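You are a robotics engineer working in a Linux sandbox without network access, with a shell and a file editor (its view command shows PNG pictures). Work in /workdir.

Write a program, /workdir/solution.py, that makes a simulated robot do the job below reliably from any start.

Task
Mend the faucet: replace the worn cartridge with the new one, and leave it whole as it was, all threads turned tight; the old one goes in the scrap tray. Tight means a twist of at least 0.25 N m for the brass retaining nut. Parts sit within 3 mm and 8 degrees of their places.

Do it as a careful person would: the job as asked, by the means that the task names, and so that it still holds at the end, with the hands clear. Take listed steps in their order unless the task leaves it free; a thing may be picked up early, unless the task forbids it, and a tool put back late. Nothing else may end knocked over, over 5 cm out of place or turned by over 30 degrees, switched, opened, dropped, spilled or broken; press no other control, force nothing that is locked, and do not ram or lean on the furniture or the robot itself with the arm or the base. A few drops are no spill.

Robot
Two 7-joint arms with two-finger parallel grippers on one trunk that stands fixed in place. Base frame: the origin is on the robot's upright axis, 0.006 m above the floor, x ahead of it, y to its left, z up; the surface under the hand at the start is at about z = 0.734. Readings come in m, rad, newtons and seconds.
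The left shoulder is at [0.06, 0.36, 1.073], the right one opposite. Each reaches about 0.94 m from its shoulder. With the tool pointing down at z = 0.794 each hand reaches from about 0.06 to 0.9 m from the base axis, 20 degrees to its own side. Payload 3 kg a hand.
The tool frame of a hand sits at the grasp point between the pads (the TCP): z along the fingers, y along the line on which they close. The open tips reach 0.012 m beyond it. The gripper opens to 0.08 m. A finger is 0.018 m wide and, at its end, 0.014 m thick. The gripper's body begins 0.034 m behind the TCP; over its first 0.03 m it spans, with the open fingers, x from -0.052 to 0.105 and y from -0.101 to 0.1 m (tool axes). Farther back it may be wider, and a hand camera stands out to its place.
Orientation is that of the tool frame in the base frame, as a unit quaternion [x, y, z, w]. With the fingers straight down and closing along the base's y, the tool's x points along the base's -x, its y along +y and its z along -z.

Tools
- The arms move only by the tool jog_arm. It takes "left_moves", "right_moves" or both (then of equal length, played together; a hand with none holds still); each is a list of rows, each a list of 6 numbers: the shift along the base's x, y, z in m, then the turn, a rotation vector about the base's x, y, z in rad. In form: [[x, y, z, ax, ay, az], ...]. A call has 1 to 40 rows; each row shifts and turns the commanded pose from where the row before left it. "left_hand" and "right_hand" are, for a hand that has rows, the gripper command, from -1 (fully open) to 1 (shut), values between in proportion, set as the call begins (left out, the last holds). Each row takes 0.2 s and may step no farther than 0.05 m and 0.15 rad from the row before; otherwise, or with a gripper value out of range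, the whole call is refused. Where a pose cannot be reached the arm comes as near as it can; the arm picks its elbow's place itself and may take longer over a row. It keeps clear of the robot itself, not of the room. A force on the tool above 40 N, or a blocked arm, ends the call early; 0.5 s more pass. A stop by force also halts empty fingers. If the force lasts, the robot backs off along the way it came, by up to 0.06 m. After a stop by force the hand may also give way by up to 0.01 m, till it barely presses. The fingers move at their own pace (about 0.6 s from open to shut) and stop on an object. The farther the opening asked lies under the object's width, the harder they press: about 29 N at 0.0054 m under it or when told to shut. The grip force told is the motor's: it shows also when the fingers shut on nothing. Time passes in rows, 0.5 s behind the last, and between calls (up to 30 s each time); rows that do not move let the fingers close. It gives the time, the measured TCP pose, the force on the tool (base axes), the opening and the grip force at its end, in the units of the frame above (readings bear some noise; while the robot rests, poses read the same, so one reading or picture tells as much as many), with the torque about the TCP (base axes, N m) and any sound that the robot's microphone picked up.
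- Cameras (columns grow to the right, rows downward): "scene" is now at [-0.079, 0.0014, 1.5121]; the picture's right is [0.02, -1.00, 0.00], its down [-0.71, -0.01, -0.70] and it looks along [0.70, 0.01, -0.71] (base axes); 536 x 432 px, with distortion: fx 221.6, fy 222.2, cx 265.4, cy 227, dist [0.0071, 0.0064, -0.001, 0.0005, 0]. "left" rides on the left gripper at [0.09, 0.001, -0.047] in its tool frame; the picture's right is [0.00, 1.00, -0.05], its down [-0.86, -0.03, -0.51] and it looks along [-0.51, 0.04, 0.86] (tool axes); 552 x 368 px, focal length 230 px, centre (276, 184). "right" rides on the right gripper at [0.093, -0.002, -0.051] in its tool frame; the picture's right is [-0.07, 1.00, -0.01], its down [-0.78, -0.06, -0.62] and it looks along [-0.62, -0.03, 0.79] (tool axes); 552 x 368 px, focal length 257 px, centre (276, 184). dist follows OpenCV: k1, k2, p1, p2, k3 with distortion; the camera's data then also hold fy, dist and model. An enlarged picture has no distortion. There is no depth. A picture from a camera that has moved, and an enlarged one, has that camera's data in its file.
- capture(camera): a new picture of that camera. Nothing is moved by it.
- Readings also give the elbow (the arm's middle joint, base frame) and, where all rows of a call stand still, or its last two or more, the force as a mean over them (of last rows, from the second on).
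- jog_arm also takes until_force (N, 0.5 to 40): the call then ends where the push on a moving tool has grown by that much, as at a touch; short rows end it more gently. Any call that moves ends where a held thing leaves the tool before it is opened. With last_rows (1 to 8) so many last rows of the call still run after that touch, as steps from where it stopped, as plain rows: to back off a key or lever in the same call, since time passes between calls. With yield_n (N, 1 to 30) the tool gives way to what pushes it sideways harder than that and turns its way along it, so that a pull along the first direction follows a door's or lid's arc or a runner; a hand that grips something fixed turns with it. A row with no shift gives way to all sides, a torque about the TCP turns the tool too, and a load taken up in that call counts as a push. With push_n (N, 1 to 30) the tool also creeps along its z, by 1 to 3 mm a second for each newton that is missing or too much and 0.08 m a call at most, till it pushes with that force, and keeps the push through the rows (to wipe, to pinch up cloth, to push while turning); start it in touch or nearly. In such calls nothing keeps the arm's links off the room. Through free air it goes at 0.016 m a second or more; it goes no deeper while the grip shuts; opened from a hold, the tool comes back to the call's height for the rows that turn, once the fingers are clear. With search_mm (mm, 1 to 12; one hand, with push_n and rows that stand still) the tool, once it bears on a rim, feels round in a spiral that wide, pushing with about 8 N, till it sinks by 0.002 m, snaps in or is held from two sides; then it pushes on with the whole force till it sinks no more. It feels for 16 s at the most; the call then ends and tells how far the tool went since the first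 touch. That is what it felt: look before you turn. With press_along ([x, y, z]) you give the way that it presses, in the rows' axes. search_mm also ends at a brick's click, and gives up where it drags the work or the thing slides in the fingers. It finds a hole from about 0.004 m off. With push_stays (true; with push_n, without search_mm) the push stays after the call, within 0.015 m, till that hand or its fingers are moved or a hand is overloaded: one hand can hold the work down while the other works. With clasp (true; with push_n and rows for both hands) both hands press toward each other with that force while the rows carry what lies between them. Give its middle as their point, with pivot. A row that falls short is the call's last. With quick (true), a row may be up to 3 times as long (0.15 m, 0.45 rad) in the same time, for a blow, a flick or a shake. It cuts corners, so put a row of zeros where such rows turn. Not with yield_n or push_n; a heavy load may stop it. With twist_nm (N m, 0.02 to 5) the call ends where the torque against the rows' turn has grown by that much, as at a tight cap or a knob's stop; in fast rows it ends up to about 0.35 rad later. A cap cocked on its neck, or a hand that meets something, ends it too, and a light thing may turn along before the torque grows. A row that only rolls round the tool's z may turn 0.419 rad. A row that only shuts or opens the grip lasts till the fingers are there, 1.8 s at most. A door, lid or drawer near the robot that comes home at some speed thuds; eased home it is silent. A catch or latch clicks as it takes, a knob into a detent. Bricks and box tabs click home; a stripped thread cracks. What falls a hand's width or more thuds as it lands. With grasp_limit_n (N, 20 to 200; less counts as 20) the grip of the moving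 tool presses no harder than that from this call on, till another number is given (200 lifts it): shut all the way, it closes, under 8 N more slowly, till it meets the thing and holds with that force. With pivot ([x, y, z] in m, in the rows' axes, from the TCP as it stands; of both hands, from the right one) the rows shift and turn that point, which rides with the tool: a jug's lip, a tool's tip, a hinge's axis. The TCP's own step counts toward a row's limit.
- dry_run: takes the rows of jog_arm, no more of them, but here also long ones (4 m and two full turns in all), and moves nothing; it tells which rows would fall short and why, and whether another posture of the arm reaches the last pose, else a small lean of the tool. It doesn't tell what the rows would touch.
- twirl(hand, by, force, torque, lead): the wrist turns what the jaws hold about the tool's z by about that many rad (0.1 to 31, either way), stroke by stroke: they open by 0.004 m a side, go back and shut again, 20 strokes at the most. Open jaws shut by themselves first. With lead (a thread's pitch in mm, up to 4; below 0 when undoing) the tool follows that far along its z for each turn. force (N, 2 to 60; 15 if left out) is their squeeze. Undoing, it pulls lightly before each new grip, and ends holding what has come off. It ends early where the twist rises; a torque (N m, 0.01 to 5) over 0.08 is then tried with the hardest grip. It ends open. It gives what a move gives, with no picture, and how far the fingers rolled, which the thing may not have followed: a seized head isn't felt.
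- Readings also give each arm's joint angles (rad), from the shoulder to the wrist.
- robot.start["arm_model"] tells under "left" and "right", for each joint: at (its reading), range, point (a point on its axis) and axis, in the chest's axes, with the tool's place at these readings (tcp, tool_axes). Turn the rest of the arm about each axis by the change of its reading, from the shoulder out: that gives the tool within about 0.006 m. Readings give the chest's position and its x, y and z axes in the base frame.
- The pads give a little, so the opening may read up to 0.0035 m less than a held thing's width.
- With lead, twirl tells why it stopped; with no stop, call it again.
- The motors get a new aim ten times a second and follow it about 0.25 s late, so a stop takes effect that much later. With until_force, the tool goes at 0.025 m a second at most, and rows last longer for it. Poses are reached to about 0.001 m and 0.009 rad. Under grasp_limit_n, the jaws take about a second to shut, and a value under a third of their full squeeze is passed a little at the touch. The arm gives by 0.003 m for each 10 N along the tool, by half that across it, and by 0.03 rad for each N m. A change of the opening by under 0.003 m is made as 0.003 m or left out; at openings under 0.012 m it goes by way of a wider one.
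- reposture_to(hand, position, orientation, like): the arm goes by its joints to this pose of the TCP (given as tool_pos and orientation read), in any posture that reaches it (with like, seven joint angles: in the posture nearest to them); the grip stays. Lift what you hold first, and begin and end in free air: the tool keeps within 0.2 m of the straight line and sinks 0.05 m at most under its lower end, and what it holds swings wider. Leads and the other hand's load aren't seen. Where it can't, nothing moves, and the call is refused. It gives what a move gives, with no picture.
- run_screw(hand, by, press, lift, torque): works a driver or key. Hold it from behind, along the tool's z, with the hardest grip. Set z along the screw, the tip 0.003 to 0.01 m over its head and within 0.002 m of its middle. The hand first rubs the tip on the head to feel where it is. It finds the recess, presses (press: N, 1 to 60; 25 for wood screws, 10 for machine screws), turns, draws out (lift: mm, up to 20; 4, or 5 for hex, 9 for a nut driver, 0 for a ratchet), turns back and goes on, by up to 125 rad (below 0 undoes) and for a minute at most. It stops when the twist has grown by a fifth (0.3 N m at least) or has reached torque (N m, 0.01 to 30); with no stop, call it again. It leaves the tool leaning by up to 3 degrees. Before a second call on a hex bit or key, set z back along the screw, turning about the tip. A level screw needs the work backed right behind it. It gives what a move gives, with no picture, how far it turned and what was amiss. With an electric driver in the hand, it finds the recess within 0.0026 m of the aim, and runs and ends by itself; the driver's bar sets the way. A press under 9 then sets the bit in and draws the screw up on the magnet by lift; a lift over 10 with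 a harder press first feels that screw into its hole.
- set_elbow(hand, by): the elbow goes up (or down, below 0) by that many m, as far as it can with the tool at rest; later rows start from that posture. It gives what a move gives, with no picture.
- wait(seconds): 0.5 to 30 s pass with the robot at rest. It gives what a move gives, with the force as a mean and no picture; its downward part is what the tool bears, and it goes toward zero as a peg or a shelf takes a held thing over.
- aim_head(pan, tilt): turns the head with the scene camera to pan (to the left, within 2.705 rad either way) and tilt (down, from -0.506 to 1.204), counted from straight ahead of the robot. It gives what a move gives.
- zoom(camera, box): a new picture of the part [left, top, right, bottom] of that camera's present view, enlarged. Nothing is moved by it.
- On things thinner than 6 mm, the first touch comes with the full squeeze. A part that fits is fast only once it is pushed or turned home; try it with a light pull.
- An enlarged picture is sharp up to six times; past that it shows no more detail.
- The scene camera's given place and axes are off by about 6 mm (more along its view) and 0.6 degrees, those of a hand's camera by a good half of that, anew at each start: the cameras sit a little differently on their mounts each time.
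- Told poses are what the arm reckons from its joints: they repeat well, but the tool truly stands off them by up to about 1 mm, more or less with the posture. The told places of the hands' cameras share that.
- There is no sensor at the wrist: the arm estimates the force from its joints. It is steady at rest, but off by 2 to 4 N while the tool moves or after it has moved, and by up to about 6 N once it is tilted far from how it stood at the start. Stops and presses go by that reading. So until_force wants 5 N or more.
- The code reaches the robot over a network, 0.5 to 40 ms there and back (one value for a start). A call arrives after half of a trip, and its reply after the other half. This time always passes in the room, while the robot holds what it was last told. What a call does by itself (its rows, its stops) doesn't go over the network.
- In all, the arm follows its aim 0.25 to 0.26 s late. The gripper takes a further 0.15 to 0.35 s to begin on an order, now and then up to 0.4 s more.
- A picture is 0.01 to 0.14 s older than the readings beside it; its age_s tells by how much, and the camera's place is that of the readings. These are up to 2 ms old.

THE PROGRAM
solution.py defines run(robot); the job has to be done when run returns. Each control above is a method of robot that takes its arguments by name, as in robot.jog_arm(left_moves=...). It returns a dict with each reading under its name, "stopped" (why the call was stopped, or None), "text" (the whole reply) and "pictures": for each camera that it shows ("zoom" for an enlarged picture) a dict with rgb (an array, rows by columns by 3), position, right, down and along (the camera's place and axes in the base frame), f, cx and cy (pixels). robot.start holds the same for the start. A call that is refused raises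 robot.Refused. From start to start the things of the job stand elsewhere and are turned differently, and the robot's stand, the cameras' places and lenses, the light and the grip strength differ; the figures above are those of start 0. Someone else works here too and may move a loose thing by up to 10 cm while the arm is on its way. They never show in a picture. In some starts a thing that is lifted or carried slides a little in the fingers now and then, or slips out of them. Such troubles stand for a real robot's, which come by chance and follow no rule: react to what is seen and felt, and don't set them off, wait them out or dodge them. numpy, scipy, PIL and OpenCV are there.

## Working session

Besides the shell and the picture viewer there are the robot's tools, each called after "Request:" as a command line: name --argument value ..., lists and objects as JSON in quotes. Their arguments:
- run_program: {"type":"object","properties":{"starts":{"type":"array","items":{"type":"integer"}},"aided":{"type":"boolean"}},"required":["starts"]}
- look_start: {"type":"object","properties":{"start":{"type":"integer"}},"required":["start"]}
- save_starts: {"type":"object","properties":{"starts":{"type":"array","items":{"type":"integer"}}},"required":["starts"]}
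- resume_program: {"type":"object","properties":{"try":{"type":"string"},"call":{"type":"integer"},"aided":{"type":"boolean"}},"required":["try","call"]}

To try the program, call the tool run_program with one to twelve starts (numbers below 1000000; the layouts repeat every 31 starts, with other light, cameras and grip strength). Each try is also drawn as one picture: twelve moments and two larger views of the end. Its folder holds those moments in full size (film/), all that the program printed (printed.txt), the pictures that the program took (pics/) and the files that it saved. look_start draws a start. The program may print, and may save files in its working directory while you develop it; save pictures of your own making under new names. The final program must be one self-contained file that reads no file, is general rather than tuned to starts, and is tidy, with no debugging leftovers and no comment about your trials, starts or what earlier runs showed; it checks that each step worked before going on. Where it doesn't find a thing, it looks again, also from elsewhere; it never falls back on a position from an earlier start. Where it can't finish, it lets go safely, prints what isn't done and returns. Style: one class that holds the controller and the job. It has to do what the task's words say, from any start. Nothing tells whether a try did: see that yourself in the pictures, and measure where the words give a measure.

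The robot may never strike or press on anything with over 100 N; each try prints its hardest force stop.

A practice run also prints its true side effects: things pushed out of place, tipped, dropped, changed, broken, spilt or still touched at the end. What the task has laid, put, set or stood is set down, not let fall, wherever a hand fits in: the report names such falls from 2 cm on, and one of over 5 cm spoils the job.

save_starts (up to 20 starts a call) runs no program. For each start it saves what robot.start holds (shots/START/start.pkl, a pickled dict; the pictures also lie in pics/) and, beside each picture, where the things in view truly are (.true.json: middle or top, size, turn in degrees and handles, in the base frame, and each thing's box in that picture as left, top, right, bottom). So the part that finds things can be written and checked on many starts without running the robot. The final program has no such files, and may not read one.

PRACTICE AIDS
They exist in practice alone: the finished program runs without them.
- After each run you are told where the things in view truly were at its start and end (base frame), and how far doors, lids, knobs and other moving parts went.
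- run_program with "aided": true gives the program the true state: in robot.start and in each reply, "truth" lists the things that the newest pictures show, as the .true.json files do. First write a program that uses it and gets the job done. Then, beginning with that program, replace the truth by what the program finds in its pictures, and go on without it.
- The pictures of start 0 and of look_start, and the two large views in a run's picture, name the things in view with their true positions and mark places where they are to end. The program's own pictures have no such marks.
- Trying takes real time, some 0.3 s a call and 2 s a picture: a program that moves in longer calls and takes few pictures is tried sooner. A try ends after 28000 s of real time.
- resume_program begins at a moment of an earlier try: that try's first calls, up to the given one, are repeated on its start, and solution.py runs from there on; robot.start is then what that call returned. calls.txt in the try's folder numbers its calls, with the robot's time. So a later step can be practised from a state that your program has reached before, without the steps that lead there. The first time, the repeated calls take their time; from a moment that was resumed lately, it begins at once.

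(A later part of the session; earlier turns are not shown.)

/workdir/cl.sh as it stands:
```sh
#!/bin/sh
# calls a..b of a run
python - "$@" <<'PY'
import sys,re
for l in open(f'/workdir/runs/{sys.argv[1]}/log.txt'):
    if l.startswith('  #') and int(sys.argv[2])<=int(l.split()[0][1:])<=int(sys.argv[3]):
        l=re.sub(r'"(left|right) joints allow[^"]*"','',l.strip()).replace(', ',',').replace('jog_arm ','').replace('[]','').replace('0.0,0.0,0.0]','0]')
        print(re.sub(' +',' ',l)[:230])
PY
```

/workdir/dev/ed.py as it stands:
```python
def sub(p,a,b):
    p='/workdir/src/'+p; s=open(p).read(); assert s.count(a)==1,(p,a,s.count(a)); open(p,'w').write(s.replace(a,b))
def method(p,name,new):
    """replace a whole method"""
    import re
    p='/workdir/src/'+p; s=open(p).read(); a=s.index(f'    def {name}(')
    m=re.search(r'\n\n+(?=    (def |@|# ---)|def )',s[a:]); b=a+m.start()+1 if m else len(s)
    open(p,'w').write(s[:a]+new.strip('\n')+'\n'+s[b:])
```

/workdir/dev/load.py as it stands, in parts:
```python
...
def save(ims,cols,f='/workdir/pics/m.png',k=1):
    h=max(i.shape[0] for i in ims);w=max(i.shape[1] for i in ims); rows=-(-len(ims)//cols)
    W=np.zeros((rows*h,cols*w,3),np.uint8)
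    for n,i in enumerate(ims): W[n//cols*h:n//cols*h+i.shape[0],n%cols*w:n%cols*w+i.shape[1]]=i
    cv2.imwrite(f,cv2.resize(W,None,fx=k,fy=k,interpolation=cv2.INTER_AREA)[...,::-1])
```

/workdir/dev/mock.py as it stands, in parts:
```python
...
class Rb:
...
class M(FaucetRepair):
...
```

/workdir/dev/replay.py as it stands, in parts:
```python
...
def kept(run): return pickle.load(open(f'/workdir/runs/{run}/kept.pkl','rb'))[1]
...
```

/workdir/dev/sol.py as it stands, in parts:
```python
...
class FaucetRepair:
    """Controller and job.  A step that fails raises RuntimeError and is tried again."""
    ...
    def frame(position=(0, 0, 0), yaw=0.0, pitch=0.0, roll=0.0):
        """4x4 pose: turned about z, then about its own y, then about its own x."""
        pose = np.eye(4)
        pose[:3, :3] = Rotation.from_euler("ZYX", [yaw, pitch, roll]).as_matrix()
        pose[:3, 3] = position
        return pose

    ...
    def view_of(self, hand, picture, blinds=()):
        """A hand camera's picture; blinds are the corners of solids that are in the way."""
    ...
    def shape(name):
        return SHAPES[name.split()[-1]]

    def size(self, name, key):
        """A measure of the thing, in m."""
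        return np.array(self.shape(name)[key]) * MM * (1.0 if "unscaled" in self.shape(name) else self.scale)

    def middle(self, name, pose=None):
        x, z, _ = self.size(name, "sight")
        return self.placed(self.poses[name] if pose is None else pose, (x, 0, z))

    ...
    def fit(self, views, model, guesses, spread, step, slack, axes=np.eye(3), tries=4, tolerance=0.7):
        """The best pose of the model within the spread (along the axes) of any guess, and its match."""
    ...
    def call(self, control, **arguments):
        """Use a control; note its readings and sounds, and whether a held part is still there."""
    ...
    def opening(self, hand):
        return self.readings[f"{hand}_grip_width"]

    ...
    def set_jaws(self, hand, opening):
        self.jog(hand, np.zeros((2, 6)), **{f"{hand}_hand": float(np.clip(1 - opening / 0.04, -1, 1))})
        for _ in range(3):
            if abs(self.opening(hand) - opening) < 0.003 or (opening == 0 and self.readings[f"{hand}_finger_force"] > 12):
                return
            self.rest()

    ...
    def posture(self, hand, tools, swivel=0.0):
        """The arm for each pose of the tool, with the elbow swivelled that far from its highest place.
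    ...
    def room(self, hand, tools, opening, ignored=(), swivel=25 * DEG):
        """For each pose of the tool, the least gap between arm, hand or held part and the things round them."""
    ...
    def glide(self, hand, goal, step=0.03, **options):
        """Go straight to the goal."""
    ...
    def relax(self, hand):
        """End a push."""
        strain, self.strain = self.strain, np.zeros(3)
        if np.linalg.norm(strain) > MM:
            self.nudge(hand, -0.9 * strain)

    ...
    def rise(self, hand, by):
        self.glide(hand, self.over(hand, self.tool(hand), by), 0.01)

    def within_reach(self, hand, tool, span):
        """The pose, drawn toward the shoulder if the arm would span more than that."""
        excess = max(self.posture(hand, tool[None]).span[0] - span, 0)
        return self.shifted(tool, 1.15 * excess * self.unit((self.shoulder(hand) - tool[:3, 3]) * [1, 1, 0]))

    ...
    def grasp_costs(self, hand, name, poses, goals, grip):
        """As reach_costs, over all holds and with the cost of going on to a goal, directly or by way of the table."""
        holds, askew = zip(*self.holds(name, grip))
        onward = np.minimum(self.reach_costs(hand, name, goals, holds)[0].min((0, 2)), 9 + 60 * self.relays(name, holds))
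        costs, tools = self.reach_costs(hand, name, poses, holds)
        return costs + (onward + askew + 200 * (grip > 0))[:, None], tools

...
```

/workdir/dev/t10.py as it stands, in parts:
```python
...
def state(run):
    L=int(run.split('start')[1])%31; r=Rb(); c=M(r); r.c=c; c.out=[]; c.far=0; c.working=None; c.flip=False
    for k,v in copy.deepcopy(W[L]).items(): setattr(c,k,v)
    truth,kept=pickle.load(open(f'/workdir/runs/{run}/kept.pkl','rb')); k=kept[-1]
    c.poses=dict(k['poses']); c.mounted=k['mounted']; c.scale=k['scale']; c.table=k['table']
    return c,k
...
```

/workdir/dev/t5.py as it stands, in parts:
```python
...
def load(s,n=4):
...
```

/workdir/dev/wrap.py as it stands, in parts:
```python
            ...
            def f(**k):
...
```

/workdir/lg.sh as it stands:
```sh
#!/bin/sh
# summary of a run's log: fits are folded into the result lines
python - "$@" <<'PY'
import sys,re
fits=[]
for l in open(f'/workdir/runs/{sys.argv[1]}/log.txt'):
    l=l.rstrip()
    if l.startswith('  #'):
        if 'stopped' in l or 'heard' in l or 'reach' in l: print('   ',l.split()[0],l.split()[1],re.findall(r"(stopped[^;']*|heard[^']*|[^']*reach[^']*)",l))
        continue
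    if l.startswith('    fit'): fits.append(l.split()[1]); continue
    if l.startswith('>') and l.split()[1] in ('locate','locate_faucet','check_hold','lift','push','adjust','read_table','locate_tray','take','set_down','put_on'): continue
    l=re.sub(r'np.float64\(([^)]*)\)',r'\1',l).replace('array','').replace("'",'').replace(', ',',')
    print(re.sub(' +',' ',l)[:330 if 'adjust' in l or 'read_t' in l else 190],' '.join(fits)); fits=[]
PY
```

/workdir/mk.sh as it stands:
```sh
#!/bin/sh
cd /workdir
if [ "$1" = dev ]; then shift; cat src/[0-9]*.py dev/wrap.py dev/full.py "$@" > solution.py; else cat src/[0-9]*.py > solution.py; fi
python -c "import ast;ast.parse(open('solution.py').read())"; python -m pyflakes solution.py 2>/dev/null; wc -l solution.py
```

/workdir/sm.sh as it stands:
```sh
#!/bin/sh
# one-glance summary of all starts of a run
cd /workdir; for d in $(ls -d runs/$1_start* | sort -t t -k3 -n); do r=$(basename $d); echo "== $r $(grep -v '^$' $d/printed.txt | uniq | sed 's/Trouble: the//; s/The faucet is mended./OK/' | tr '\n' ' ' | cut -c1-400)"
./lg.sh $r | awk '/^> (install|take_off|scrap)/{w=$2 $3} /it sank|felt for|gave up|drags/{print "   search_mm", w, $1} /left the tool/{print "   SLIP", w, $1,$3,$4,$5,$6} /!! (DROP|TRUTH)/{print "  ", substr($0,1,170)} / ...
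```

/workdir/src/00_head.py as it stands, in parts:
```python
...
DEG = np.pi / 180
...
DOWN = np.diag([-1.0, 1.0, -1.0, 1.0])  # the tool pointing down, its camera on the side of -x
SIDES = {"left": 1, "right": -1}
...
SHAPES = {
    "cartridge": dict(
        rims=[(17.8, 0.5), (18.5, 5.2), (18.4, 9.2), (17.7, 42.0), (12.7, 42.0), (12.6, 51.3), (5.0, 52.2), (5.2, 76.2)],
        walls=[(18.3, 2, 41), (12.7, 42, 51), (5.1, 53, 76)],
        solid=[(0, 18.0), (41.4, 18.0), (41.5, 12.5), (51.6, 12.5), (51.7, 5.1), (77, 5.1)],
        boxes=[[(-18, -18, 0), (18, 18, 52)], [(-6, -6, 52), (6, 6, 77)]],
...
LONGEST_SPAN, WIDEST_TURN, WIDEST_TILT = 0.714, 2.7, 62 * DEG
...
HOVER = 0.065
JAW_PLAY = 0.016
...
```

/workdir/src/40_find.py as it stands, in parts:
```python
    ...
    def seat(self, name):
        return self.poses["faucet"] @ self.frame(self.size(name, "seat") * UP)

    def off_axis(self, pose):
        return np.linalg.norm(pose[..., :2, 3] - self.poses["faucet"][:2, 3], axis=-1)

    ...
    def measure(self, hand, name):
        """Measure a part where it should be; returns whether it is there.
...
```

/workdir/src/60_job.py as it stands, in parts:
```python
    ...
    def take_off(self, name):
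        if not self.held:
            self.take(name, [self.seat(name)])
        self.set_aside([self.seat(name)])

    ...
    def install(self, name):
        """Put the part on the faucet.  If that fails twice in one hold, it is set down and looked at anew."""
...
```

```bash
cd /workdir && ./sm.sh 029 | grep -v "heard: thud'\]\|search_mm" | cut -c1-230 | awk '{k=substr($0,1,40)} k!=p{print} {p=k}'
```

```text
== 029_start124  lever DROP. lever round True  lever DROP. lever round True  lever DROP.  lever was not found. lever round False 
   !! DROP lever [515.6,-4.4,879.7] ypr [60.3,0.1,-0.2] height 0.145 off 0.132 
   < search (lever,[457.1,45.5,761.0] ypr [42.6,0.0,180.0],([0.482,0.071,0.747],-101.0,179,[0.733,0.762])) cpu 25.5 0.63 0.11 0.63 0.36 0.63
   !! DROP lay_back 127 
   !! DROP lever [625.5,-0.0,949.6] ypr [70.6,4.7,0.2] height 0.215 off 0.026 
   < search (lever,[696.0,139.6,763.4] ypr [-99.5,-17.9,-176.4],([0.69,0.102,0.764],116.0,161,[0.731,0.796])) cpu 27.1 0.43 0.17 0.4 0.32 0.63
   !! DROP lay_back 306 
   !! DROP lever [505.6,-3.4,858.3] ypr [60.0,-0.3,0.2] height 0.124 off 0.142 
   !! TRUTH lever [([0.554,0.075,0.749],-103.0,90,[0.693,0.805])] 0.26 0.15 0.18 0.21 0.26 0.2 0.24 0.22 0.3 0.2 0.13 0.09 0.09 0.13 0.39 0.3 0.27 0.25 0.3 0.13 0.12 0.17 0.
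== 029_start125  lever DROP.  lever slipped out of the fingers.  hand has no room or no reach there. lever round False 
   !! DROP lever [682.4,82.0,920.8] ypr [-115.0,-0.3,-0.4] height 0.178 off 0.193 
   < search (lever,[675.2,99.8,745.9] ypr [-100.2,13.0,0.0],([0.668,0.064,0.751],45.0,13,[0.726,0.776])) cpu 24.1 0.6 0.64 0.36 0.65
   SLIP take_off[lever] #120 ['stopped in row 6
   < search (lever,[636.1,170.2,766.4] ypr [-49.3,0.0,180.0],([0.657,0.144,0.755],165.0,179,[0.741,0.768])) cpu 13.9 0.61 0.59 0.3 0.62
== 029_start126  dome DROP.  nut DROP.  fingers did not close on the nut.  nut is not where it should be. OK 
   !! DROP dome [559.2,28.3,880.0] ypr [-0.0,0.0,-0.0] height 0.131 off 0.173 
   < search (dome,[550.8,30.0,748.7] ypr [-0.0,0.0,0.0],([0.551,0.03,0.769],-96.0,0,[0.748,0.789])) cpu 4.3 0.62 0.73 0.4 0.73
   !! DROP nut [720.8,-183.4,938.5] ypr [144.2,0.3,-0.1] height 0.19 off 0.129 
   < search (nut,[718.2,-201.0,749.4] ypr [23.9,0.0,0.0],([0.718,-0.201,0.765],39.0,0,[0.748,0.782])) cpu 6.8 0.73 0.29 0.69 0.66 0.7
   < search (nut,[715.6,-237.0,749.1] ypr [0.9,0.0,0.0],([0.715,-0.237,0.765],-44.0,0,[0.748,0.782])) cpu 3.9 0.69 0.71 0.68 0.71
   press_home install[lever]
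== 029_start127  lever DROP. lever round True  lever DROP.  hand has no room or no reach there. lever round False 
   !! DROP lever [594.1,-33.4,911.8] ypr [60.0,-0.3,0.0] height 0.173 off 0.109 
   < search (lever,[565.1,45.1,762.3] ypr [56.6,0.0,180.0],([0.583,0.073,0.75],-89.0,179,[0.737,0.763])) cpu 27.5 0.52 0.2 0.63 0.33 0.64
   !! DROP lay_back 124 
   !! DROP lever [687.8,-39.2,949.8] ypr [65.0,3.0,-2.5] height 0.211 off 0.016 
   < search (lever,[770.0,78.5,765.0] ypr [-135.8,-18.7,-176.9],([0.747,0.054,0.764],81.0,161,[0.736,0.793])) cpu 137.0 0.35 0.14 0.24 0.24 0.33 0.38 0.25 0.15 0.1 0.29 0.23
== 029_start128  dome DROP.  dome is not where it should be.  dome was not found.  dome is not where it should be.  dome was not found.  dome is not where it should be. Not done: take off the dome, take off the nut, scrap the worn
   !! DROP dome [595.0,-117.8,930.6] ypr [-16.7,-0.0,-0.3] height 0.183 off 0.123 
   < search (dome,[582.3,4.6,836.2] ypr [0.0,0.0,0.0],([0.593,-0.151,0.776],-114.0,25,[0.745,0.807])) cpu 6.1 0.36 0.23 0.19 0.14 0.39 0.35 0.24 0.37
   !! TRUTH dome [([0.593,-0.151,0.776],-114.0,25,[0.745,0.807])] 0.24 0.35 0.28 0.26 0.33 0.1 0.07 0.15 0.33 0.4 0.27 0.27 0.29 0.28 0.18 0.37 0.37 0.38 0.28 0.24 0.32 0.07
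   < search (dome,[581.9,4.2,836.5] ypr [0.0,0.0,0.0],([0.593,-0.151,0.776],-114.0,25,[0.745,0.807])) cpu 38.5 0.25 0.36 0.33 0.2 0.34 0.1 0.1 0.2 0.35 0.36 0.31 0.21 0.33 0
   !! TRUTH dome [([0.593,-0.151,0.776],-114.0,25,[0.745,0.807])] 0.32 0.33 0.28 0.25 0.36 0.11 0.11 0.18 0.31 0.34 0.32 0.26 0.37 0.21 0.17 0.39 0.32 0.33 0.32 0.24 0.36 0.
   < search (dome,[581.9,4.5,836.3] ypr [0.0,0.0,0.0],([0.593,-0.151,0.776],-114.0,25,[0.745,0.807])) cpu 5.7 0.24 0.35 0.34 0.26 0.36
   < search (dome,[582.3,4.6,836.2] ypr [-0.0,0.0,0.0],([0.593,-0.151,0.776],-114.0,25,[0.745,0.807])) cpu 6.3 0.31 0.3 0.11 0.09 0.23 0.34 0.25 0.36
== 029_start129  lever DROP.  hand has no room or no reach there. lever round True  lever DROP. lever round True  lever DROP. lever round True 
   !! DROP lever [662.0,308.3,922.3] ypr [-56.2,0.2,-0.2] height 0.177 off 0.205 
   < search (lever,[640.4,280.3,748.7] ypr [-21.5,13.0,0.0],([0.673,0.268,0.753],124.0,13,[0.728,0.778])) cpu 24.4 0.58 0.66 0.29 0.66
   !! DROP lever [661.7,308.7,922.6] ypr [-56.2,0.1,-0.0] height 0.177 off 0.205 
   < search (lever,[671.1,316.8,748.5] ypr [-71.6,13.0,0.0],([0.682,0.284,0.753],74.0,13,[0.728,0.778])) cpu 26.4 0.58 0.66 0.34 0.67
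   !! DROP lever [684.4,243.2,923.3] ypr [-45.4,-0.0,0.3] height 0.178 off 0.136 
   < search (lever,[682.5,233.9,746.4] ypr [-34.7,-4.6,-2.1],([0.709,0.216,0.761],111.0,5,[0.744,0.777])) cpu 28.0 0.56 0.17 0.54 0.35 0.64
== 029_start130  dome DROP.  nut DROP.  right hand was stopped: stopped in row 15 (right hand): the force on the tool changed by as much as was asked; the commanded pose now lies on the row's line, as far along as the tool got. OK
   !! DROP dome [538.8,124.6,931.4] ypr [17.3,-0.3,-0.1] height 0.188 off 0.087 
   < search (dome,[711.5,188.1,770.2] ypr [127.2,90.0,0.0],([0.7,0.204,0.771],-143.0,90,[0.732,0.809])) cpu 15.5 0.23 0.35 0.32 0.26 0.36 0.13 0.14 0.18 0.48 0.37 0.61 0.34 
   !! DROP nut [551.1,27.6,957.4] ypr [-30.8,0.3,-0.1] height 0.214 off 0.024 
   < search (nut,[332.1,-73.6,776.0] ypr [171.6,0.0,180.0],([0.332,-0.074,0.76],-114.0,180,[0.743,0.777])) cpu 17.2 0.24 0.25 0.2 0.2 0.27 0.1 0.09 0.16 0.48 0.28 0.79 0.64 
   install[nut]     #490 723.8 ['stopped in row 15 (right hand): the force on the tool changed by as much as was asked']
   install[nut] !! Trouble: the right hand was stopped: stopped in row 15 (right hand): the force on the tool changed by as much as was 
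   < search (nut,[492.9,308.9,766.3] ypr [-179.8,90.0,0.0],([0.477,0.309,0.767],-90.0,90,[0.732,0.802])) cpu 4.0 0.6 0.55 0.63 0.61
   install[nut]     #555 827.0 ['stopped in row 15 (right hand): the force on the tool changed by as much as was asked']
   install[nut] !! Trouble: the right hand was stopped: stopped in row 15 (right hand): the force on the tool changed by as much as was 
   install[nut]     #569 844.4 ['stopped in row 15 (right hand): the force on the tool changed by as much as was asked']
   install[nut] !! Trouble: the right hand was stopped: stopped in row 15 (right hand): the force on the tool changed by as much as was 
   < search (nut,[568.9,-316.2,743.6] ypr [0.6,0.0,0.0],([0.569,-0.316,0.76],165.0,0,[0.743,0.777])) cpu 4.2 0.69 0.83 0.81 0.83
== 029_start132  dome DROP.  nut DROP.  nut slipped out of the fingers.  nut is not where it should be.  right hand fell short of its goal.  right hand was stopped: stopped in row 6 (right hand): the force on the tool changed by a
   !! DROP dome [718.4,-276.9,859.8] ypr [-30.0,-0.0,-0.2] height 0.128 off 0.183 
   < search (dome,[724.3,-307.2,731.2] ypr [0.0,0.0,0.0],([0.724,-0.307,0.752],-130.0,0,[0.732,0.772])) cpu 4.5 0.56 0.71 0.44 0.71
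   !! DROP nut [601.5,-41.6,915.7] ypr [-4.9,-0.0,0.3] height 0.184 off 0.094 
   < search (nut,[574.4,-33.8,755.2] ypr [170.8,90.0,0.0],([0.558,-0.031,0.756],-99.0,90,[0.722,0.79])) cpu 7.3 0.55 0.25 0.61 0.54 0.62
   take_off[nut]     #240 382.6 ['stopped in row 1 (right hand): the force on the tool passed its limit at 40 N (the readings are from af
   SLIP take_off[nut] #241 ['stopped in row 2
   < search (nut,[578.1,-37.2,755.3] ypr [168.9,90.0,0.0],([0.562,-0.034,0.756],-101.0,90,[0.722,0.789])) cpu 5.7 0.54 0.47 0.49 0.52
   take_off[nut]     #272 422.1 ['stopped in row 1 (right hand): the force on the tool passed its limit at 46 N (the readings are from af
   < search (nut,[579.1,-38.3,754.4] ypr [169.1,90.0,0.0],([0.563,-0.036,0.755],-101.0,90,[0.721,0.789])) cpu 27.4 0.14 0.24 0.22 0.21 0.27 0.43 0.12 0.12 0.29 0.38 0.52 0.5
   install[nut]     #476 683.1 ['stopped in row 6 (right hand): the force on the tool changed by as much as was asked']
   install[nut] !! Trouble: the right hand was stopped: stopped in row 6 (right hand): the force on the tool changed by as much as was a
   install[nut]     #491 706.9 ['stopped in row 15 (right hand): the force on the tool changed by as much as was asked']
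   install[nut] !! Trouble: the right hand was stopped: stopped in row 15 (right hand): the force on the tool changed by as much as was 
   < search (nut,[480.4,-196.1,732.0] ypr [1.4,0.0,0.0],([0.48,-0.196,0.748],137.0,0,[0.732,0.764])) cpu 5.7 0.73 0.79 0.78 0.8
   < search (lever,[505.4,-83.4,734.7] ypr [105.5,13.0,0.0],([0.495,-0.049,0.74],-109.0,13,[0.714,0.767])) cpu 25.9 0.57 0.6 0.27 0.6
== 029_start133  lever DROP.  lever was not found. lever round False 
   !! DROP lever [547.5,64.2,927.8] ypr [60.5,-0.0,-0.2] height 0.186 off 0.11 
   !! TRUTH lever [([0.57,0.182,0.754],-145.0,90,[0.695,0.812])] 0.27 0.16 0.21 0.12 0.22 0.23 0.13 0.22 0.21 0.23 0.24 0.15 0.09 0.22 0.26 0.34 0.2 0.23 0.21 0.24 0.25 0.05
== 029_start135  dome DROP.  nut DROP.  hand has no room or no reach there. OK 
   !! DROP dome [780.6,258.3,920.1] ypr [13.2,0.1,-0.2] height 0.184 off 0.098 
   < search (dome,[784.3,358.8,783.7] ypr [-179.7,-1.4,-163.0],([0.784,0.354,0.764],-105.0,163,[0.736,0.793])) cpu 5.2 0.47 0.42 0.25 0.19 0.73
   !! DROP nut [783.4,358.5,918.4] ypr [-113.8,-0.0,-0.1] height 0.183 off 0.198 
   < search (nut,[783.3,382.6,739.1] ypr [8.4,0.0,0.0],([0.783,0.383,0.755],23.0,0,[0.738,0.771])) cpu 5.5 0.75 0.82 0.81 0.83
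== 029_start136  dome DROP.  nut DROP.  nut slipped out of the fingers. re is no free way for the left hand. Not done: fit the nut, fit the dome, fit the lever. 
   !! DROP dome [659.6,-253.5,930.1] ypr [-37.9,0.0,-0.2] height 0.184 off 0.125 
   < search (dome,[556.5,-299.5,785.0] ypr [180.0,0.0,180.0],([0.58,-0.293,0.78],-169.0,141,[0.746,0.814])) cpu 5.5 0.66 0.21 0.75 0.37 0.77
   !! DROP nut [659.8,-252.9,929.9] ypr [-95.9,0.3,-0.4] height 0.184 off 0.124 
   < search (nut,[535.3,-293.8,776.4] ypr [-158.6,0.0,-180.0],([0.535,-0.294,0.764],-174.0,178,[0.747,0.781])) cpu 6.5 0.68 0.18 0.78 0.62 0.78
   SLIP install[nut] #399 ['stopped in row 5
   < search (nut,[508.4,168.2,776.7] ypr [175.9,0.0,180.0],([0.508,0.168,0.762],-49.0,180,[0.746,0.779])) cpu 3.8 0.61 0.67 0.55 0.68
== 029_start138  lever DROP. lever round True  lever DROP. lever round True  lever DROP.  hand has no room or no reach there. lever round False 
   !! DROP lever [665.0,31.7,885.1] ypr [-0.4,-0.2,0.0] height 0.143 off 0.106 
   < search (lever,[760.3,45.6,767.5] ypr [-27.7,0.0,180.0],([0.791,0.029,0.755],-173.0,179,[0.741,0.769])) cpu 24.3 0.58 0.66 0.33 0.73
   !! DROP lay_back 163 
   !! DROP lever [556.7,-228.9,851.2] ypr [120.0,-0.0,-0.4] height 0.109 off 0.201 
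   < search (lever,[517.4,-218.6,767.8] ypr [135.8,0.0,180.0],([0.494,-0.194,0.755],-10.0,179,[0.741,0.769])) cpu 27.0 0.59 0.67 0.36 0.7
   !! DROP lay_back 274 
   !! DROP lever [563.7,-158.4,927.1] ypr [125.4,-0.4,-0.1] height 0.185 off 0.13 
   < search (lever,[521.2,-130.4,745.5] ypr [116.4,13.0,0.0],([0.506,-0.097,0.751],-98.0,13,[0.724,0.777])) cpu 26.3 0.58 0.15 0.59 0.29 0.62
```

Request:
resume_program --try "028_start102" --call 222 --aided true

```text
start 102: the program ran to its end; ended at 366 s after 1 calls; force stops 0; side effects: fc nut is still touched; picture: runs/030_start102/film.png
truly, at the start (base frame, m): kitchen faucet middle [0.639, 0.018, 0.799], turned -147.0 degrees; new cartridge middle [0.629, -0.228, 0.783], turned 151.0 degrees; dome cover middle [0.631, -0.008, 0.859], turned -147.0 degrees; faucet lever middle [0.645, 0.025, 0.899], turned -147.0 degrees; scrap tray top [0.709, 0.233, 0.745], turned -114.0 degrees; scrap tray middle [0.709, 0.233, 0.76], turned -114.0 degrees; white parts tray middle [0.615, -0.226, 0.75], turned -68.0 degrees; red bumper box middle [0.433, -0.368, 0.753], turned -82.0 degrees
truly, at the end (base frame, m): kitchen faucet middle [0.639, 0.018, 0.799], turned -147.0 degrees; new cartridge middle [0.629, -0.228, 0.783], turned 151.0 degrees; brass retaining nut middle [0.597, -0.378, 0.873], turned -31.0 degrees; dome cover middle [0.732, -0.14, 0.761], turned 123.0 degrees; faucet lever middle [0.511, 0.145, 0.75], turned -155.0 degrees; worn cartridge middle [0.63, -0.008, 0.866], turned -147.0 degrees; scrap tray top [0.709, 0.233, 0.745], turned -114.0 degrees; red bumper box middle [0.433, -0.368, 0.753], turned -82.0 degrees; white parts tray middle [0.615, -0.226,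 0.75], turned -68.0 degrees
```

```bash
cd /workdir && head -c 1500 runs/030_start102/printed.txt | grep -v '^$' | head -30 | cut -c1-150; ./lg.sh 029_start129 | tail -28 | cut -c1-170; ./cl.sh 029_start132 234 242 | cut -c1-220
```

```text
CRASH y", line 1474, in g
    r=f(*a,**k)
  File "solution.py", line 1395, in recover
    self.call("reposture_to", hand=hand, position=high[:3, 3].tolist(), orientation=[0, 1, 0, 0],
    ~~~~~~~~~^^^^^^^^^^^^^^^^^^^^^^^^^^^^^^^^^^^^^^^^^^^^^^^^^^^^^^^^^^^^^^^^^^^^^^^^^^^^^^^^^^^^
              like=list(self.robot.start[f"{hand}_joint angles"]))
              ^^^^^^^^^^^^^^^^^^^^^^^^^^^^^^^^^^^^^^^^^^^^^^^^^^^^
  File "solution.py", line 418, in call
    raise RuntimeError(f"{control} was refused: {refusal}") from refusal
RuntimeError: reposture_to was refused: it found no way there; nothing moved
    #347 510.7 ['heard: pop']
< lift (lever,[-0.0,-0.4,-16.8] ypr [0.1,0.0,0.0],0.032) cpu 0.0 
> set_aside [] 510.7 
!! DROP lever [684.4,243.2,923.3] ypr [-45.4,-0.0,0.3] height 0.178 off 0.136 
    #349 513.8 ['heard: thud']
!! Trouble: the lever DROP. 
> recover [] 515.6 
> take_off [lever] 517.5 
> search [lever] 517.5 
< search (lever,[682.5,233.9,746.4] ypr [-34.7,-4.6,-2.1],([0.709,0.216,0.761],111.0,5,[0.744,0.777])) cpu 28.0 0.56 0.17 0.54 0.35 0.64
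< locate (lever,[682.6,233.8,746.3] ypr [-34.7,-4.7,-2.2],over seat,-134.9,127.5,([0.709,0.216,0.761],111.0,5,[0.744,0.777])) cpu 1.2 0.54 0.64
< lift (lever,[3.0,0.1,-15.1] ypr [30.5,-8.9,-4.9],0.0328) cpu 0.0 
> set_aside [] 576.9 
< check_hold (lever,[3.0,-0.1,-15.3] ypr [31.4,-8.8,-5.0]) cpu 0.3 0.61 0.63
< push (True,([ 0.28,-0.44,-2.2 ]),([0.1,1.7,3.7]),[],-136.2,-0.4) cpu 0.0 
> install [lever] 592.7 
< locate (lever,[618.8,476.0,748.5] ypr [-0.1,13.0,0.0],over seat,-132.7,377.3,([0.653,0.475,0.753],144.0,13,[0.728,0.778])) cpu 1.3 0.68 0.68
< lift (lever,[-0.0,0.7,-16.9] ypr [-0.1,0.4,-0.1],0.0324) cpu 0.0 
< locate_faucet ([729.5,115.4,745.5] ypr [-26.3,0.0,0.0],([0.753,0.107,0.8],119.0,0,[0.745,0.855])) cpu 1.0 0.57 0.63
< check_hold (lever,[-0.0,-0.2,-16.0] ypr [-1.4,0.4,-0.1]) cpu 0.3 0.64 0.67
< push (True,([ 0.42,-0.24,-3.1 ]),([1.4,0. ,5.3]),[],1.6,137.4) cpu 0.0 
    #434 636.2 ['heard: snap']
< push (True,([ 0.23, -0.74,-11.5 ]),([-5.8, 3.7,17.7]),[snap],0.4,136.2) cpu 0.0 
< locate (lever,[729.4,115.4,881.1] ypr [-24.4,0.0,0.0],over seat,-0.1,0.1,([0.759,0.101,0.893],120.0,0,[0.881,0.906])) cpu 1.1 0.64 0.66
!! lever round True 
> recover [] 644.8 
> withdraw [] 644.8 
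cpu 147.579481635 
#234 377.9 r (13,[0.4,-1.1,-63.9,-0.1,0.1,-0.1]) {'until_force': 11} -> [0.5432,-0.0289,0.7576] F [0.4,-0.8,3.4] M [0.02,0.1,-0.01] w 0.0621 0.0 q7 1.312 
#235 378.6 r (1,[0.2,0.1,-2.3,0.0,-0.1,-0.1]) -> [0.5433,-0.0289,0.7573] F [-1.2,-2.0,7.7] M [0.21,0.09,0.02] w 0.0616 0.0 q7 1.312 
#236 379.4 r (1,[0.1,0.1,-1.4,-0.1,-0.1,-0.1]) -> [0.5433,-0.0288,0.7572] F [-2.0,-2.9,10.1] M [0.29,0.08,0.07] w 0.0614 0.1 q7 1.312 
#237 380.1 r (1,[0.1,0.0,-1.3,-0.3,-0.1,-0.1]) -> [0.5429,-0.0285,0.7572] F [-3.6,-3.7,13.3] M [0.29,0.2,0.14] w 0.0612 0.1 q7 1.328 
#238 380.8 r (1,[0.2,-0.1,-1.1,-0.1,0.2,0.1]) -> [0.5433,-0.0284,0.7571] F [-6.1,-5.5,18.7] M [0.42,0.22,0.19] w 0.0607 0.0 q7 1.319 
#239 381.6 r (1,[0.0,-0.2,-1.0,-0.2,0.1,-0.1]) -> [0.5434,-0.0285,0.7568] F [-4.1,-3.8,17.4] M [0.4,0.15,0.18] w 0.061 0.0 q7 1.323 
#240 382.6 r (2,[0.0,0.0,0.0,0]) {'right_hand': 1.0} -> [0.5432,-0.0264,0.7556] F [0.8,2.0,-0.3] M [-0.06,0.0,-0.07] w 0.0474 35.9 q7 1.321 [,'stops so far: 1,the hardest at 40 N','stopped in row 1 (right hand): the forc
#241 383.4 r (5,[0.0,0.0,40.0,0]) -> [0.5429,-0.0262,0.7676] F [-0.3,0.5,-2.4] M [-0.1,-0.02,-0.12] w 0.0481 2.1 q7 1.309 [,'stops so far: 1,the hardest at 40 N','stopped in row 2 (right hand): the held thing left the to
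#242 384.7 r (2,[0.0,0.0,0.0,0]) {'right_hand': -0.6024999999999998} -> [0.5428,-0.0262,0.7677] F [-0.2,0.6,-1.4] M [-0.21,-0.02,-0.07] w 0.0639 0.0 q7 1.311 [,'stops so far: 1,the hardest at 40 N']
```

```bash
cd /workdir && cat > dev/pairs.py <<'EOF'
"""collects close-up pairs of loose nuts and domes from runs 027-029 into dev/pairs.pkl"""
from t10 import *
out=[]
for d in sorted(glob.glob('/workdir/runs/02[789]_*')):
  run=d.split('/')[-1]; c,k=state(run); truth,kept=pickle.load(open(f'{d}/kept.pkl','rb')); seen={}
  ks=[k for k in kept if k['kind']=='zoom' and len(k['args'])==2 and k['args'][0] in('dome','nut') and k['args'][1]==0.012]
  for a,b in zip(ks,ks[1:]):
    if b['n']-a['n']>6 or a['args']!=b['args'] or not np.allclose(a['poses'][a['args'][0]],b['poses'][a['args'][0]]): continue
    name=a['args'][0]; t=[v for n,v in b['truth'].items() if name in n][0]
    c.poses=dict(b['poses']); c.mounted=b['mounted']
    key=(name,round(t['tilt']/20))
    if name in c.mounted or seen.get(key,0)>(t['tilt']>10)*2 or np.linalg.norm(c.middle(name)-t['centre'])>0.04 or c.off_axis(c.poses[name])<0.02: continue
    seen[key]=seen.get(key,0)+1; out.append((run,name,t,a,b))
pickle.dump(out,open('/workdir/dev/pairs.pkl','wb')); print(len(out),[(n[0],t['tilt']) for _,n,t,_,_ in out if t['tilt']>10])
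EOF
python dev/pairs.py; cat > dev/t22.py <<'EOF'
from t10 import *
P=pickle.load(open('/workdir/dev/pairs.pkl','rb'))
def setup(p):
    run,name,t,a,b=p; r=Rb(); c=M(r); c.poses=dict(b['poses']); c.mounted=b['mounted']; c.scale=b['scale']; c.table=b['table']; c.mounts[b['hand']]=b['mount']; views=[]
    for k in (a,b):
        v=c.view_of(k['hand'],k['picture']); v.clear=np.unpackbits(k['clear'])[:v.clear.size].reshape(v.clear.shape); views.append(v)
    return c,views
if __name__=='__main__':
  ims=[]
  sel=[p for p in P if p[1]=='nut' and p[2]['tilt']>170][::3][:3]+[p for p in P if p[1]=='nut' and 80<p[2]['tilt']<100][::2][:6]
  for p in sel:
    c,views=setup(p)
    for v in views: ims.append(cv2.resize(v.rgb,(690,460))[50:-50,165:-165])
  save(ims,6,k=0.72)
EOF
python dev/t22.py
```

```text
83 [('n', 19), ('n', 19), ('d', 90), ('d', 90), ('d', 90), ('n', 178), ('n', 178), ('n', 178), ('d', 158), ('d', 158), ('d', 158), ('n', 90), ('d', 180), ('d', 180), ('d', 180), ('d', 90), ('d', 90), ('d', 90), ('n', 180), ('n', 180), ('n', 90), ('n', 90), ('n', 90), ('d', 179), ('d', 179), ('d', 180), ('d', 90), ('n', 90), ('n', 90), ('n', 90), ('n', 152), ('n', 152), ('n', 152), ('d', 90), ('d', 90), ('d', 90), ('d', 25), ('d', 25), ('d', 25), ('d', 90), ('d', 90), ('n', 180), ('n', 180), ('n', 90), ('n', 90), ('n', 90), ('d', 90), ('n', 90), ('n', 90), ('n', 90), ('d', 163), ('d', 163), ('d', 90), ('d', 141), ('d', 141), ('n', 178), ('n', 178), ('n', 180), ('n', 90), ('n', 90), ('n', 90)]
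```

View /workdir/pics/m.png

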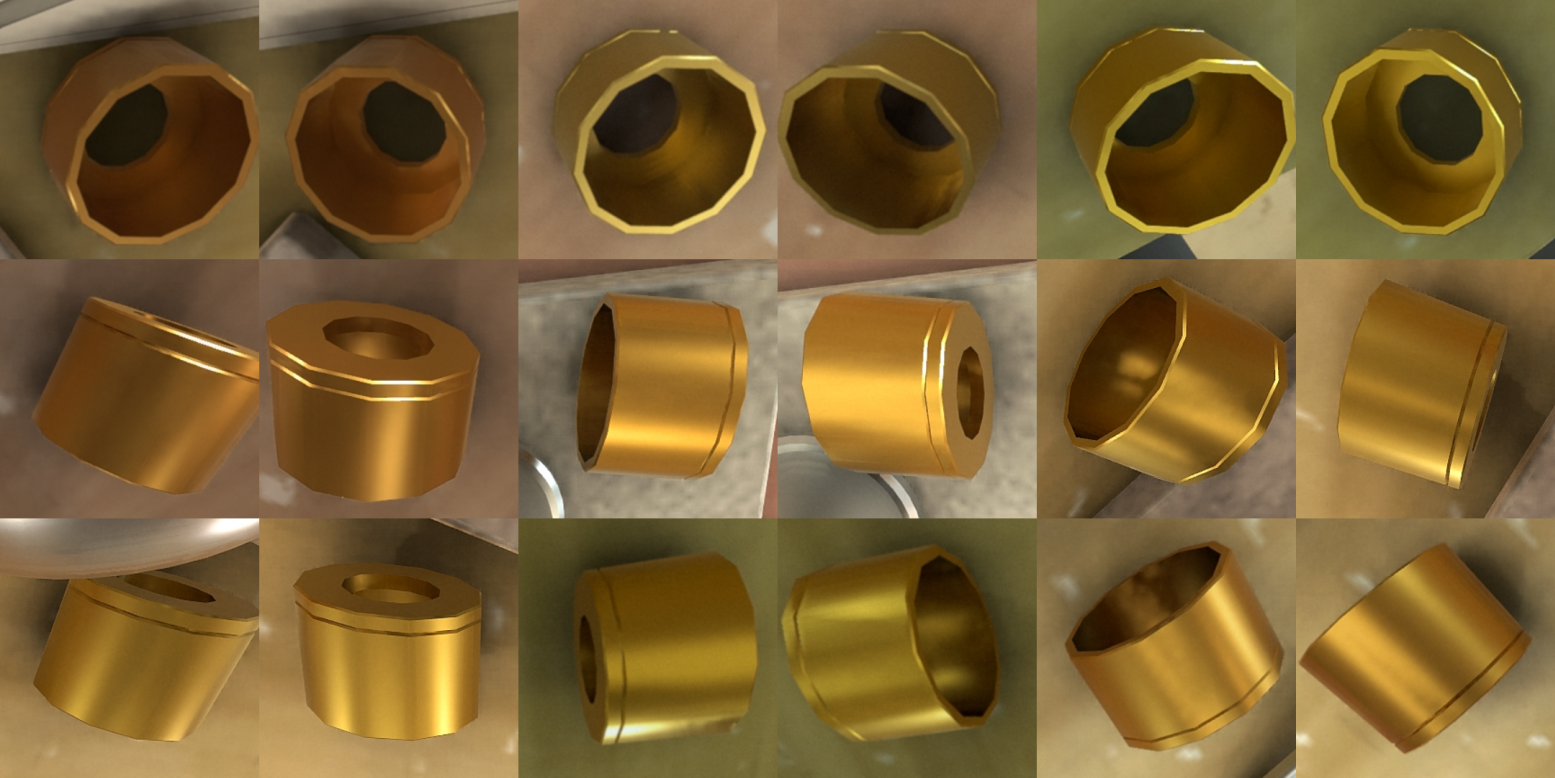

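```bash
cd /workdir && cat > dev/stuck.py <<'EOF'

def job(c):
    c.table=0.741; h='right'; like=[0.094, -0.391, 0.143, 2.267, 0.058, 1.264, 0.211]
    print(c.readings['right_joint angles'],[j['range'] for j in c.robot.start['arm_model']['right']['joints']] if 'arm_model' in c.robot.start and 'joints' in c.robot.start['arm_model']['right'] else '')
    tool=c.tool(h); print('model turn',c.posture(h,tool[None]))
    high=c.within_reach(h,c.frame((*tool[:2,3],c.table+0.42))@DOWN,0.68)
    for k in (dict(position=[0.4815,-0.2484,1.1513],like=like),dict(position=[0.45,-0.52,1.16],like=like),dict(position=high[:3,3].tolist())):
        try: c.call('reposture_to',hand=h,orientation=[0,1,0,0],**k); print('ok',k,c.readings['right_joint angles']); break
        except RuntimeError as e: print(e)
    for k in range(3):
        try: c.glide(h,high); print('glide ok',c.readings['right_joint angles']); break
        except RuntimeError as e: print(e,c.readings['right_joint angles'],c.tool(h)[:3,2])
EOF
./mk.sh dev dev/stuck.py; cat > dev/t23.py <<'EOF'
"""nut and dome model variants on close-up pairs"""
from t22 import *
base=copy.deepcopy(SHAPES)
def run(p):
    c,views=setup(p); name=p[1]; it=iter(views); c.zoom=lambda *a:next(it); c.close_up=lambda *a:[0,0]; ms=[]
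    c.fit=lambda *a,**k:(lambda r:(ms.append(r[1]),r)[1])(FaucetRepair.fit(c,*a,**k))
    c.lost[name]=0; ok=c.measure('left',name); return ok,ms,c.tilt(c.poses[name])/DEG,np.linalg.norm(c.middle(name)-p[2]['centre'])
def job(var):
    name,rims=var; SHAPES[name]['rims']=base[name]['rims']+rims; out={}
    for p in P:
        if p[1]==name:
            ok,ms,tilt,d=run(p); t=p[2]['tilt']; out.setdefault(0 if t<5 else 90 if t==90 else 180 if t>175 else 1,[]).append((max(ms),abs(ms[0]-ms[1]),ok and abs(tilt-t)<8 and d<0.004))
    return var,{k:f"n{len(v)} ok{sum(x[2] for x in v)} m{np.mean([x[0] for x in v]):.2f}/{min(x[0] for x in v):.2f} gap{np.mean([x[1] for x in v]):.2f}/{min(x[1] for x in v):.2f}" for k,v in sorted(out.items())}
if __name__=='__main__':
  for r in Pool(2).imap(job,eval(sys.argv[1])): print(r)
EOF
time OMP_NUM_THREADS=1 python dev/t23.py "[('nut',[]),('nut',[(22.5,0)]),('nut',[(22.5,0),(24.9,28.7)]),('nut',[(22.2,0),(24.9,29.3)]),('dome',[]),('dome',[(26,0)])]"
```

```text
1519 solution.py
(('nut', []), {0: 'n14 ok14 m0.76/0.70 gap0.02/0.00', 1: 'n5 ok4 m0.65/0.54 gap0.02/0.00', 90: 'n16 ok16 m0.60/0.45 gap0.06/0.00', 180: 'n10 ok10 m0.77/0.71 gap0.15/0.14'})
(('nut', [(22.5, 0)]), {0: 'n14 ok14 m0.76/0.70 gap0.26/0.25', 1: 'n5 ok3 m0.54/0.30 gap0.02/0.00', 90: 'n16 ok15 m0.56/0.41 gap0.08/0.01', 180: 'n10 ok10 m0.70/0.66 gap0.07/0.05'})
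Still running in the background as job /tmp/bash_jobs.1000/62f71150791a (pid 8999).
```

Request:
resume_program --try "028_start102" --call 222 --aided true

```text
start 102: the program ran to its end; ended at 368 s after 6 calls; force stops 0; side effects: fc nut is still touched; picture: runs/031_start102/film.png
truly, at the start (base frame, m): kitchen faucet middle [0.639, 0.018, 0.799], turned -147.0 degrees; new cartridge middle [0.629, -0.228, 0.783], turned 151.0 degrees; dome cover middle [0.631, -0.008, 0.859], turned -147.0 degrees; faucet lever middle [0.645, 0.025, 0.899], turned -147.0 degrees; scrap tray top [0.709, 0.233, 0.745], turned -114.0 degrees; scrap tray middle [0.709, 0.233, 0.76], turned -114.0 degrees; white parts tray middle [0.615, -0.226, 0.75], turned -68.0 degrees; red bumper box middle [0.433, -0.368, 0.753], turned -82.0 degrees
truly, at the end (base frame, m): kitchen faucet middle [0.639, 0.018, 0.799], turned -147.0 degrees; new cartridge middle [0.629, -0.228, 0.783], turned 151.0 degrees; brass retaining nut middle [0.595, -0.376, 0.891], turned -37.0 degrees; dome cover middle [0.732, -0.14, 0.761], turned 123.0 degrees; faucet lever middle [0.511, 0.145, 0.75], turned -155.0 degrees; worn cartridge middle [0.63, -0.008, 0.866], turned -147.0 degrees; scrap tray top [0.709, 0.233, 0.745], turned -114.0 degrees; red bumper box middle [0.433, -0.368, 0.753], turned -82.0 degrees; white parts tray middle [0.615, -0.226, 0.75], turned -68.0 degrees
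```

```bash
cd /workdir && grep -v '^$' runs/031_start102/printed.txt | cut -c1-400
```

```text
[-0.756, 0.688, 0.559, 1.808, -2.831, -0.576, 1.525] 
model turn namespace(wrist=array([[ 0.4772, -0.4037,  1.0667]]), elbow=array([[ 0.2165, -0.3764,  1.3592]]), forearm=array([[ 0.4936, -0.0517, -0.8682]]), inward=array([[0.7585, 0.4402, 0.4806]]), span=array([0.4196]), turn=array([1.2399]), bend=array([0.8743]), roll=array([0.1918]))
reposture_to was refused: it found no way there; nothing moved
reposture_to was refused: it found no way there; nothing moved
reposture_to was refused: it found no way there; nothing moved
the right hand fell short of its goal [-0.737, 0.653, 0.541, 1.826, -2.819, -0.572, 1.562] [ 0.3111  0.3938 -0.865 ]
the right hand fell short of its goal [-0.74, 0.63, 0.562, 1.833, -2.864, -0.569, 1.656] [ 0.3127  0.375  -0.8727]
the right hand fell short of its goal [-0.73, 0.614, 0.55, 1.836, -2.857, -0.576, 1.677] [ 0.3098  0.3689 -0.8763]
```

```bash
cd /workdir && cat > /tmp/e6.py <<'EOF'
import sys; sys.path.insert(0,'/workdir/dev')
from ed import *
method('60_job.py','recover','''
    def recover(self):
        """Free the working hand and lift it clear."""
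        hand = self.working
        if hand and self.tool(hand)[2, 3] < self.table + 0.23:
            self.relax(hand)
            if not self.held and self.opening(hand) > 0.003:
                self.set_jaws(hand, min(self.opening(hand) + JAW_PLAY, 0.08))
            self.rise(hand, HOVER)
''')
EOF
python /tmp/e6.py; sleep 420; cat /tmp/bash_jobs.1000/62f71150791a/stdout
```

```text
1519 solution.py
(('nut', []), {0: 'n14 ok14 m0.76/0.70 gap0.02/0.00', 1: 'n5 ok4 m0.65/0.54 gap0.02/0.00', 90: 'n16 ok16 m0.60/0.45 gap0.06/0.00', 180: 'n10 ok10 m0.77/0.71 gap0.15/0.14'})
(('nut', [(22.5, 0)]), {0: 'n14 ok14 m0.76/0.70 gap0.26/0.25', 1: 'n5 ok3 m0.54/0.30 gap0.02/0.00', 90: 'n16 ok15 m0.56/0.41 gap0.08/0.01', 180: 'n10 ok10 m0.70/0.66 gap0.07/0.05'})
```

```bash
cd /workdir && cat > dev/t24.py <<'EOF'
from t10 import *
import traceback
for run in sys.argv[1:]:
    c,k=state(run); name=k['args'][0]
    print('==',run,name,c.poses[name][:3,3]-[0,0,c.table],'axis',c.poses[name][:3,2],'faucet',c.poses['faucet'][:2,3],[(b[0][:2,3],b[1][:2]) for b in c.clutter])
    goals=[c.seat(name)]; c.failures=5
    for g in range(len(c.shape(name)['grips'])):
      for h in SIDES:
        costs,tools=c.grasp_costs(h,name,[c.poses[name]],goals,g); t=tools.reshape(-1,4,4); ok=(np.abs(t[:,2,1])<0.6)&(t[:,2,2]<-0.45); t=t[ok]
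        a=c.posture(h,t); able=(a.span<LONGEST_SPAN)&(np.abs(a.turn)<WIDEST_TURN)&(a.bend<0.96)&(a.roll>0.2)
        if not able.any(): continue
        t=t[able]; w=c.size(name,'grips')[g,3]+JAW_PLAY; room=c.room(h,t,w,[name]); i=room.argmax()
        by={n:round(1e3*c.room(h,t[i:i+1],w,[m for m in list(c.poses)+['tray','clutter'] if m!=n])[0]) for n in list(c.poses)+['tray','clutter','table'] if n!=name}
        print(g,h,'min cost',round(costs.min(),1),'able',able.sum(),'best room',round(room[i]*1e3),'tilt',round(c.tilt(t[i]@DOWN)/DEG),{n:v for n,v in by.items() if v<min(12,by['table'])})
    sol.print=lambda x:c.out.append(x) if x not in c.out else None
    c.failures=1
    try: c.take_off(name); c.install(name); print('OK',c.out)
    except RuntimeError as e: print(c.out,e,[f.name for f in traceback.extract_tb(sys.exc_info()[2])][2:])
EOF
OMP_NUM_THREADS=1 python dev/t24.py 029_start138 029_start125; ./lg.sh 029_start138 | tail -12 | cut -c1-150;  ./lg.sh 029_start136 | grep -A22 "SLIP\|slipped" | cut -c1-150
```

```text
== 029_start138 lever [ 0.5228 -0.1295  0.0034] axis [-0.1009  0.2011  0.9744] faucet [ 0.5785 -0.0289] [(array([1.098, 0.592]), array([0.054, 0.024])), (array([ 0.5476, -0.4232]), array([0.0288, 0.0405]))]
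0 left min cost inf able 25 best room -3 tilt 11 {'faucet': -3, 'body': 4, 'nut': 11, 'dome': 6}
0 right min cost inf able 36 best room -3 tilt 13 {'faucet': -2, 'body': 7, 'worn cartridge': 7, 'nut': 3, 'dome': -3}
1 left min cost inf able 3 best room -32 tilt 7 {'faucet': -14, 'body': -32, 'worn cartridge': -24, 'nut': -16, 'dome': -17}
1 right min cost inf able 10 best room -32 tilt 7 {'faucet': -14, 'body': -32, 'worn cartridge': -24, 'nut': -16, 'dome': -17}
2 left min cost inf able 9 best room -5 tilt 17 {'faucet': -5}
2 right min cost inf able 16 best room -5 tilt 17 {'faucet': -5}
[] the hand has no room or no reach there ['take', 'cheapest']
== 029_start125 lever [0.6363 0.1703 0.024 ] axis [-0.  0. -1.] faucet [ 0.673 -0.111] [(array([0.292, 0.116]), array([0.03, 0.01]))]
0 left min cost inf able 16 best room -25 tilt 20 {}
0 right min cost inf able 25 best room -25 tilt 20 {}
1 left min cost inf able 6 best room -70 tilt 40 {}
1 right min cost inf able 4 best room -73 tilt 10 {}
2 left min cost inf able 3 best room -8 tilt 10 {'leaflet': -8}
2 right min cost inf able 10 best room -10 tilt 20 {'leaflet': -10}
[] the hand has no room or no reach there ['take', 'cheapest']
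> recover [] 663.8 
> take_off [lever] 667.8 
< locate (lever,[522.8,-129.5,745.6] ypr [116.6,13.0,0.0],over seat,-138.9,115.0,([0.506,-0.097,0.751],-98.0,13,[0.724,0.777])) cpu 1.2 0.67 0.67
!! Trouble: the hand has no room or no reach there. 
> recover [] 673.4 
> take_off [lever] 677.4 
< locate (lever,[522.6,-129.4,746.1] ypr [118.0,13.0,0.0],over seat,-138.5,115.0,([0.506,-0.097,0.751],-98.0,13,[0.724,0.777])) cpu 1.2 0.67 0.67
!! Trouble: the hand has no room or no reach there. 
!! lever round False 
> recover [] 683.5 
> withdraw [] 687.5 
cpu 145.046911342 
!! Trouble: the nut slipped out of the fingers. 
> recover [] 610.0 
> install [nut] 613.5 
> search [nut] 613.5 
< search (nut,[508.4,168.2,776.7] ypr [175.9,0.0,180.0],([0.508,0.168,0.762],-49.0,180,[0.746,0.779])) cpu 3.8 0.61 0.67 0.55 0.68
< locate (nut,[508.4,168.3,777.2] ypr [176.1,0.0,-180.0],over seat,-65.0,392.8,([0.508,0.168,0.762],-49.0,180,[0.746,0.779])) cpu 0.8 0.7 0.7
< lift (nut,[-3.9,-0.3,3.0] ypr [131.0,48.8,139.2],0.0462) cpu 0.0 
> set_aside [] 659.1 
< push (True,([ 0.14, 0.44,-2.8 ]),([-0.2, 1.3, 3.3]),[],-73.3,22.9) cpu 0.0 
< locate (nut,[768.9,294.9,768.0] ypr [-119.6,90.0,0.0],over seat,-74.3,449.5,([0.761,0.28,0.769],150.0,90,[0.74,0.798])) cpu 0.9 0.58 0.59
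!! Trouble: there is no free way for the left hand. 
> recover [] 684.4 
> install [nut] 688.8 
< locate (nut,[768.6,294.8,767.7] ypr [-119.9,90.0,0.0],over seat,-74.5,449.3,([0.761,0.28,0.769],150.0,90,[0.74,0.798])) cpu 0.8 0.61 0.61
!! Trouble: there is no free way for the left hand. 
> recover [] 695.7 
> install [nut] 699.5 
< locate (nut,[769.0,294.6,767.9] ypr [-119.9,90.0,0.0],over seat,-74.3,449.2,([0.761,0.28,0.769],150.0,90,[0.74,0.798])) cpu 0.7 0.67 0.67
!! Trouble: there is no free way for the left hand. 
> recover [] 705.7 
> install [nut] 709.5 
< locate (nut,[768.8,294.8,767.8] ypr [-119.5,90.0,0.0],over seat,-74.5,449.4,([0.761,0.28,0.769],150.0,90,[0.74,0.798])) cpu 0.8 0.56 0.57
!! Trouble: there is no free way for the left hand. 
```

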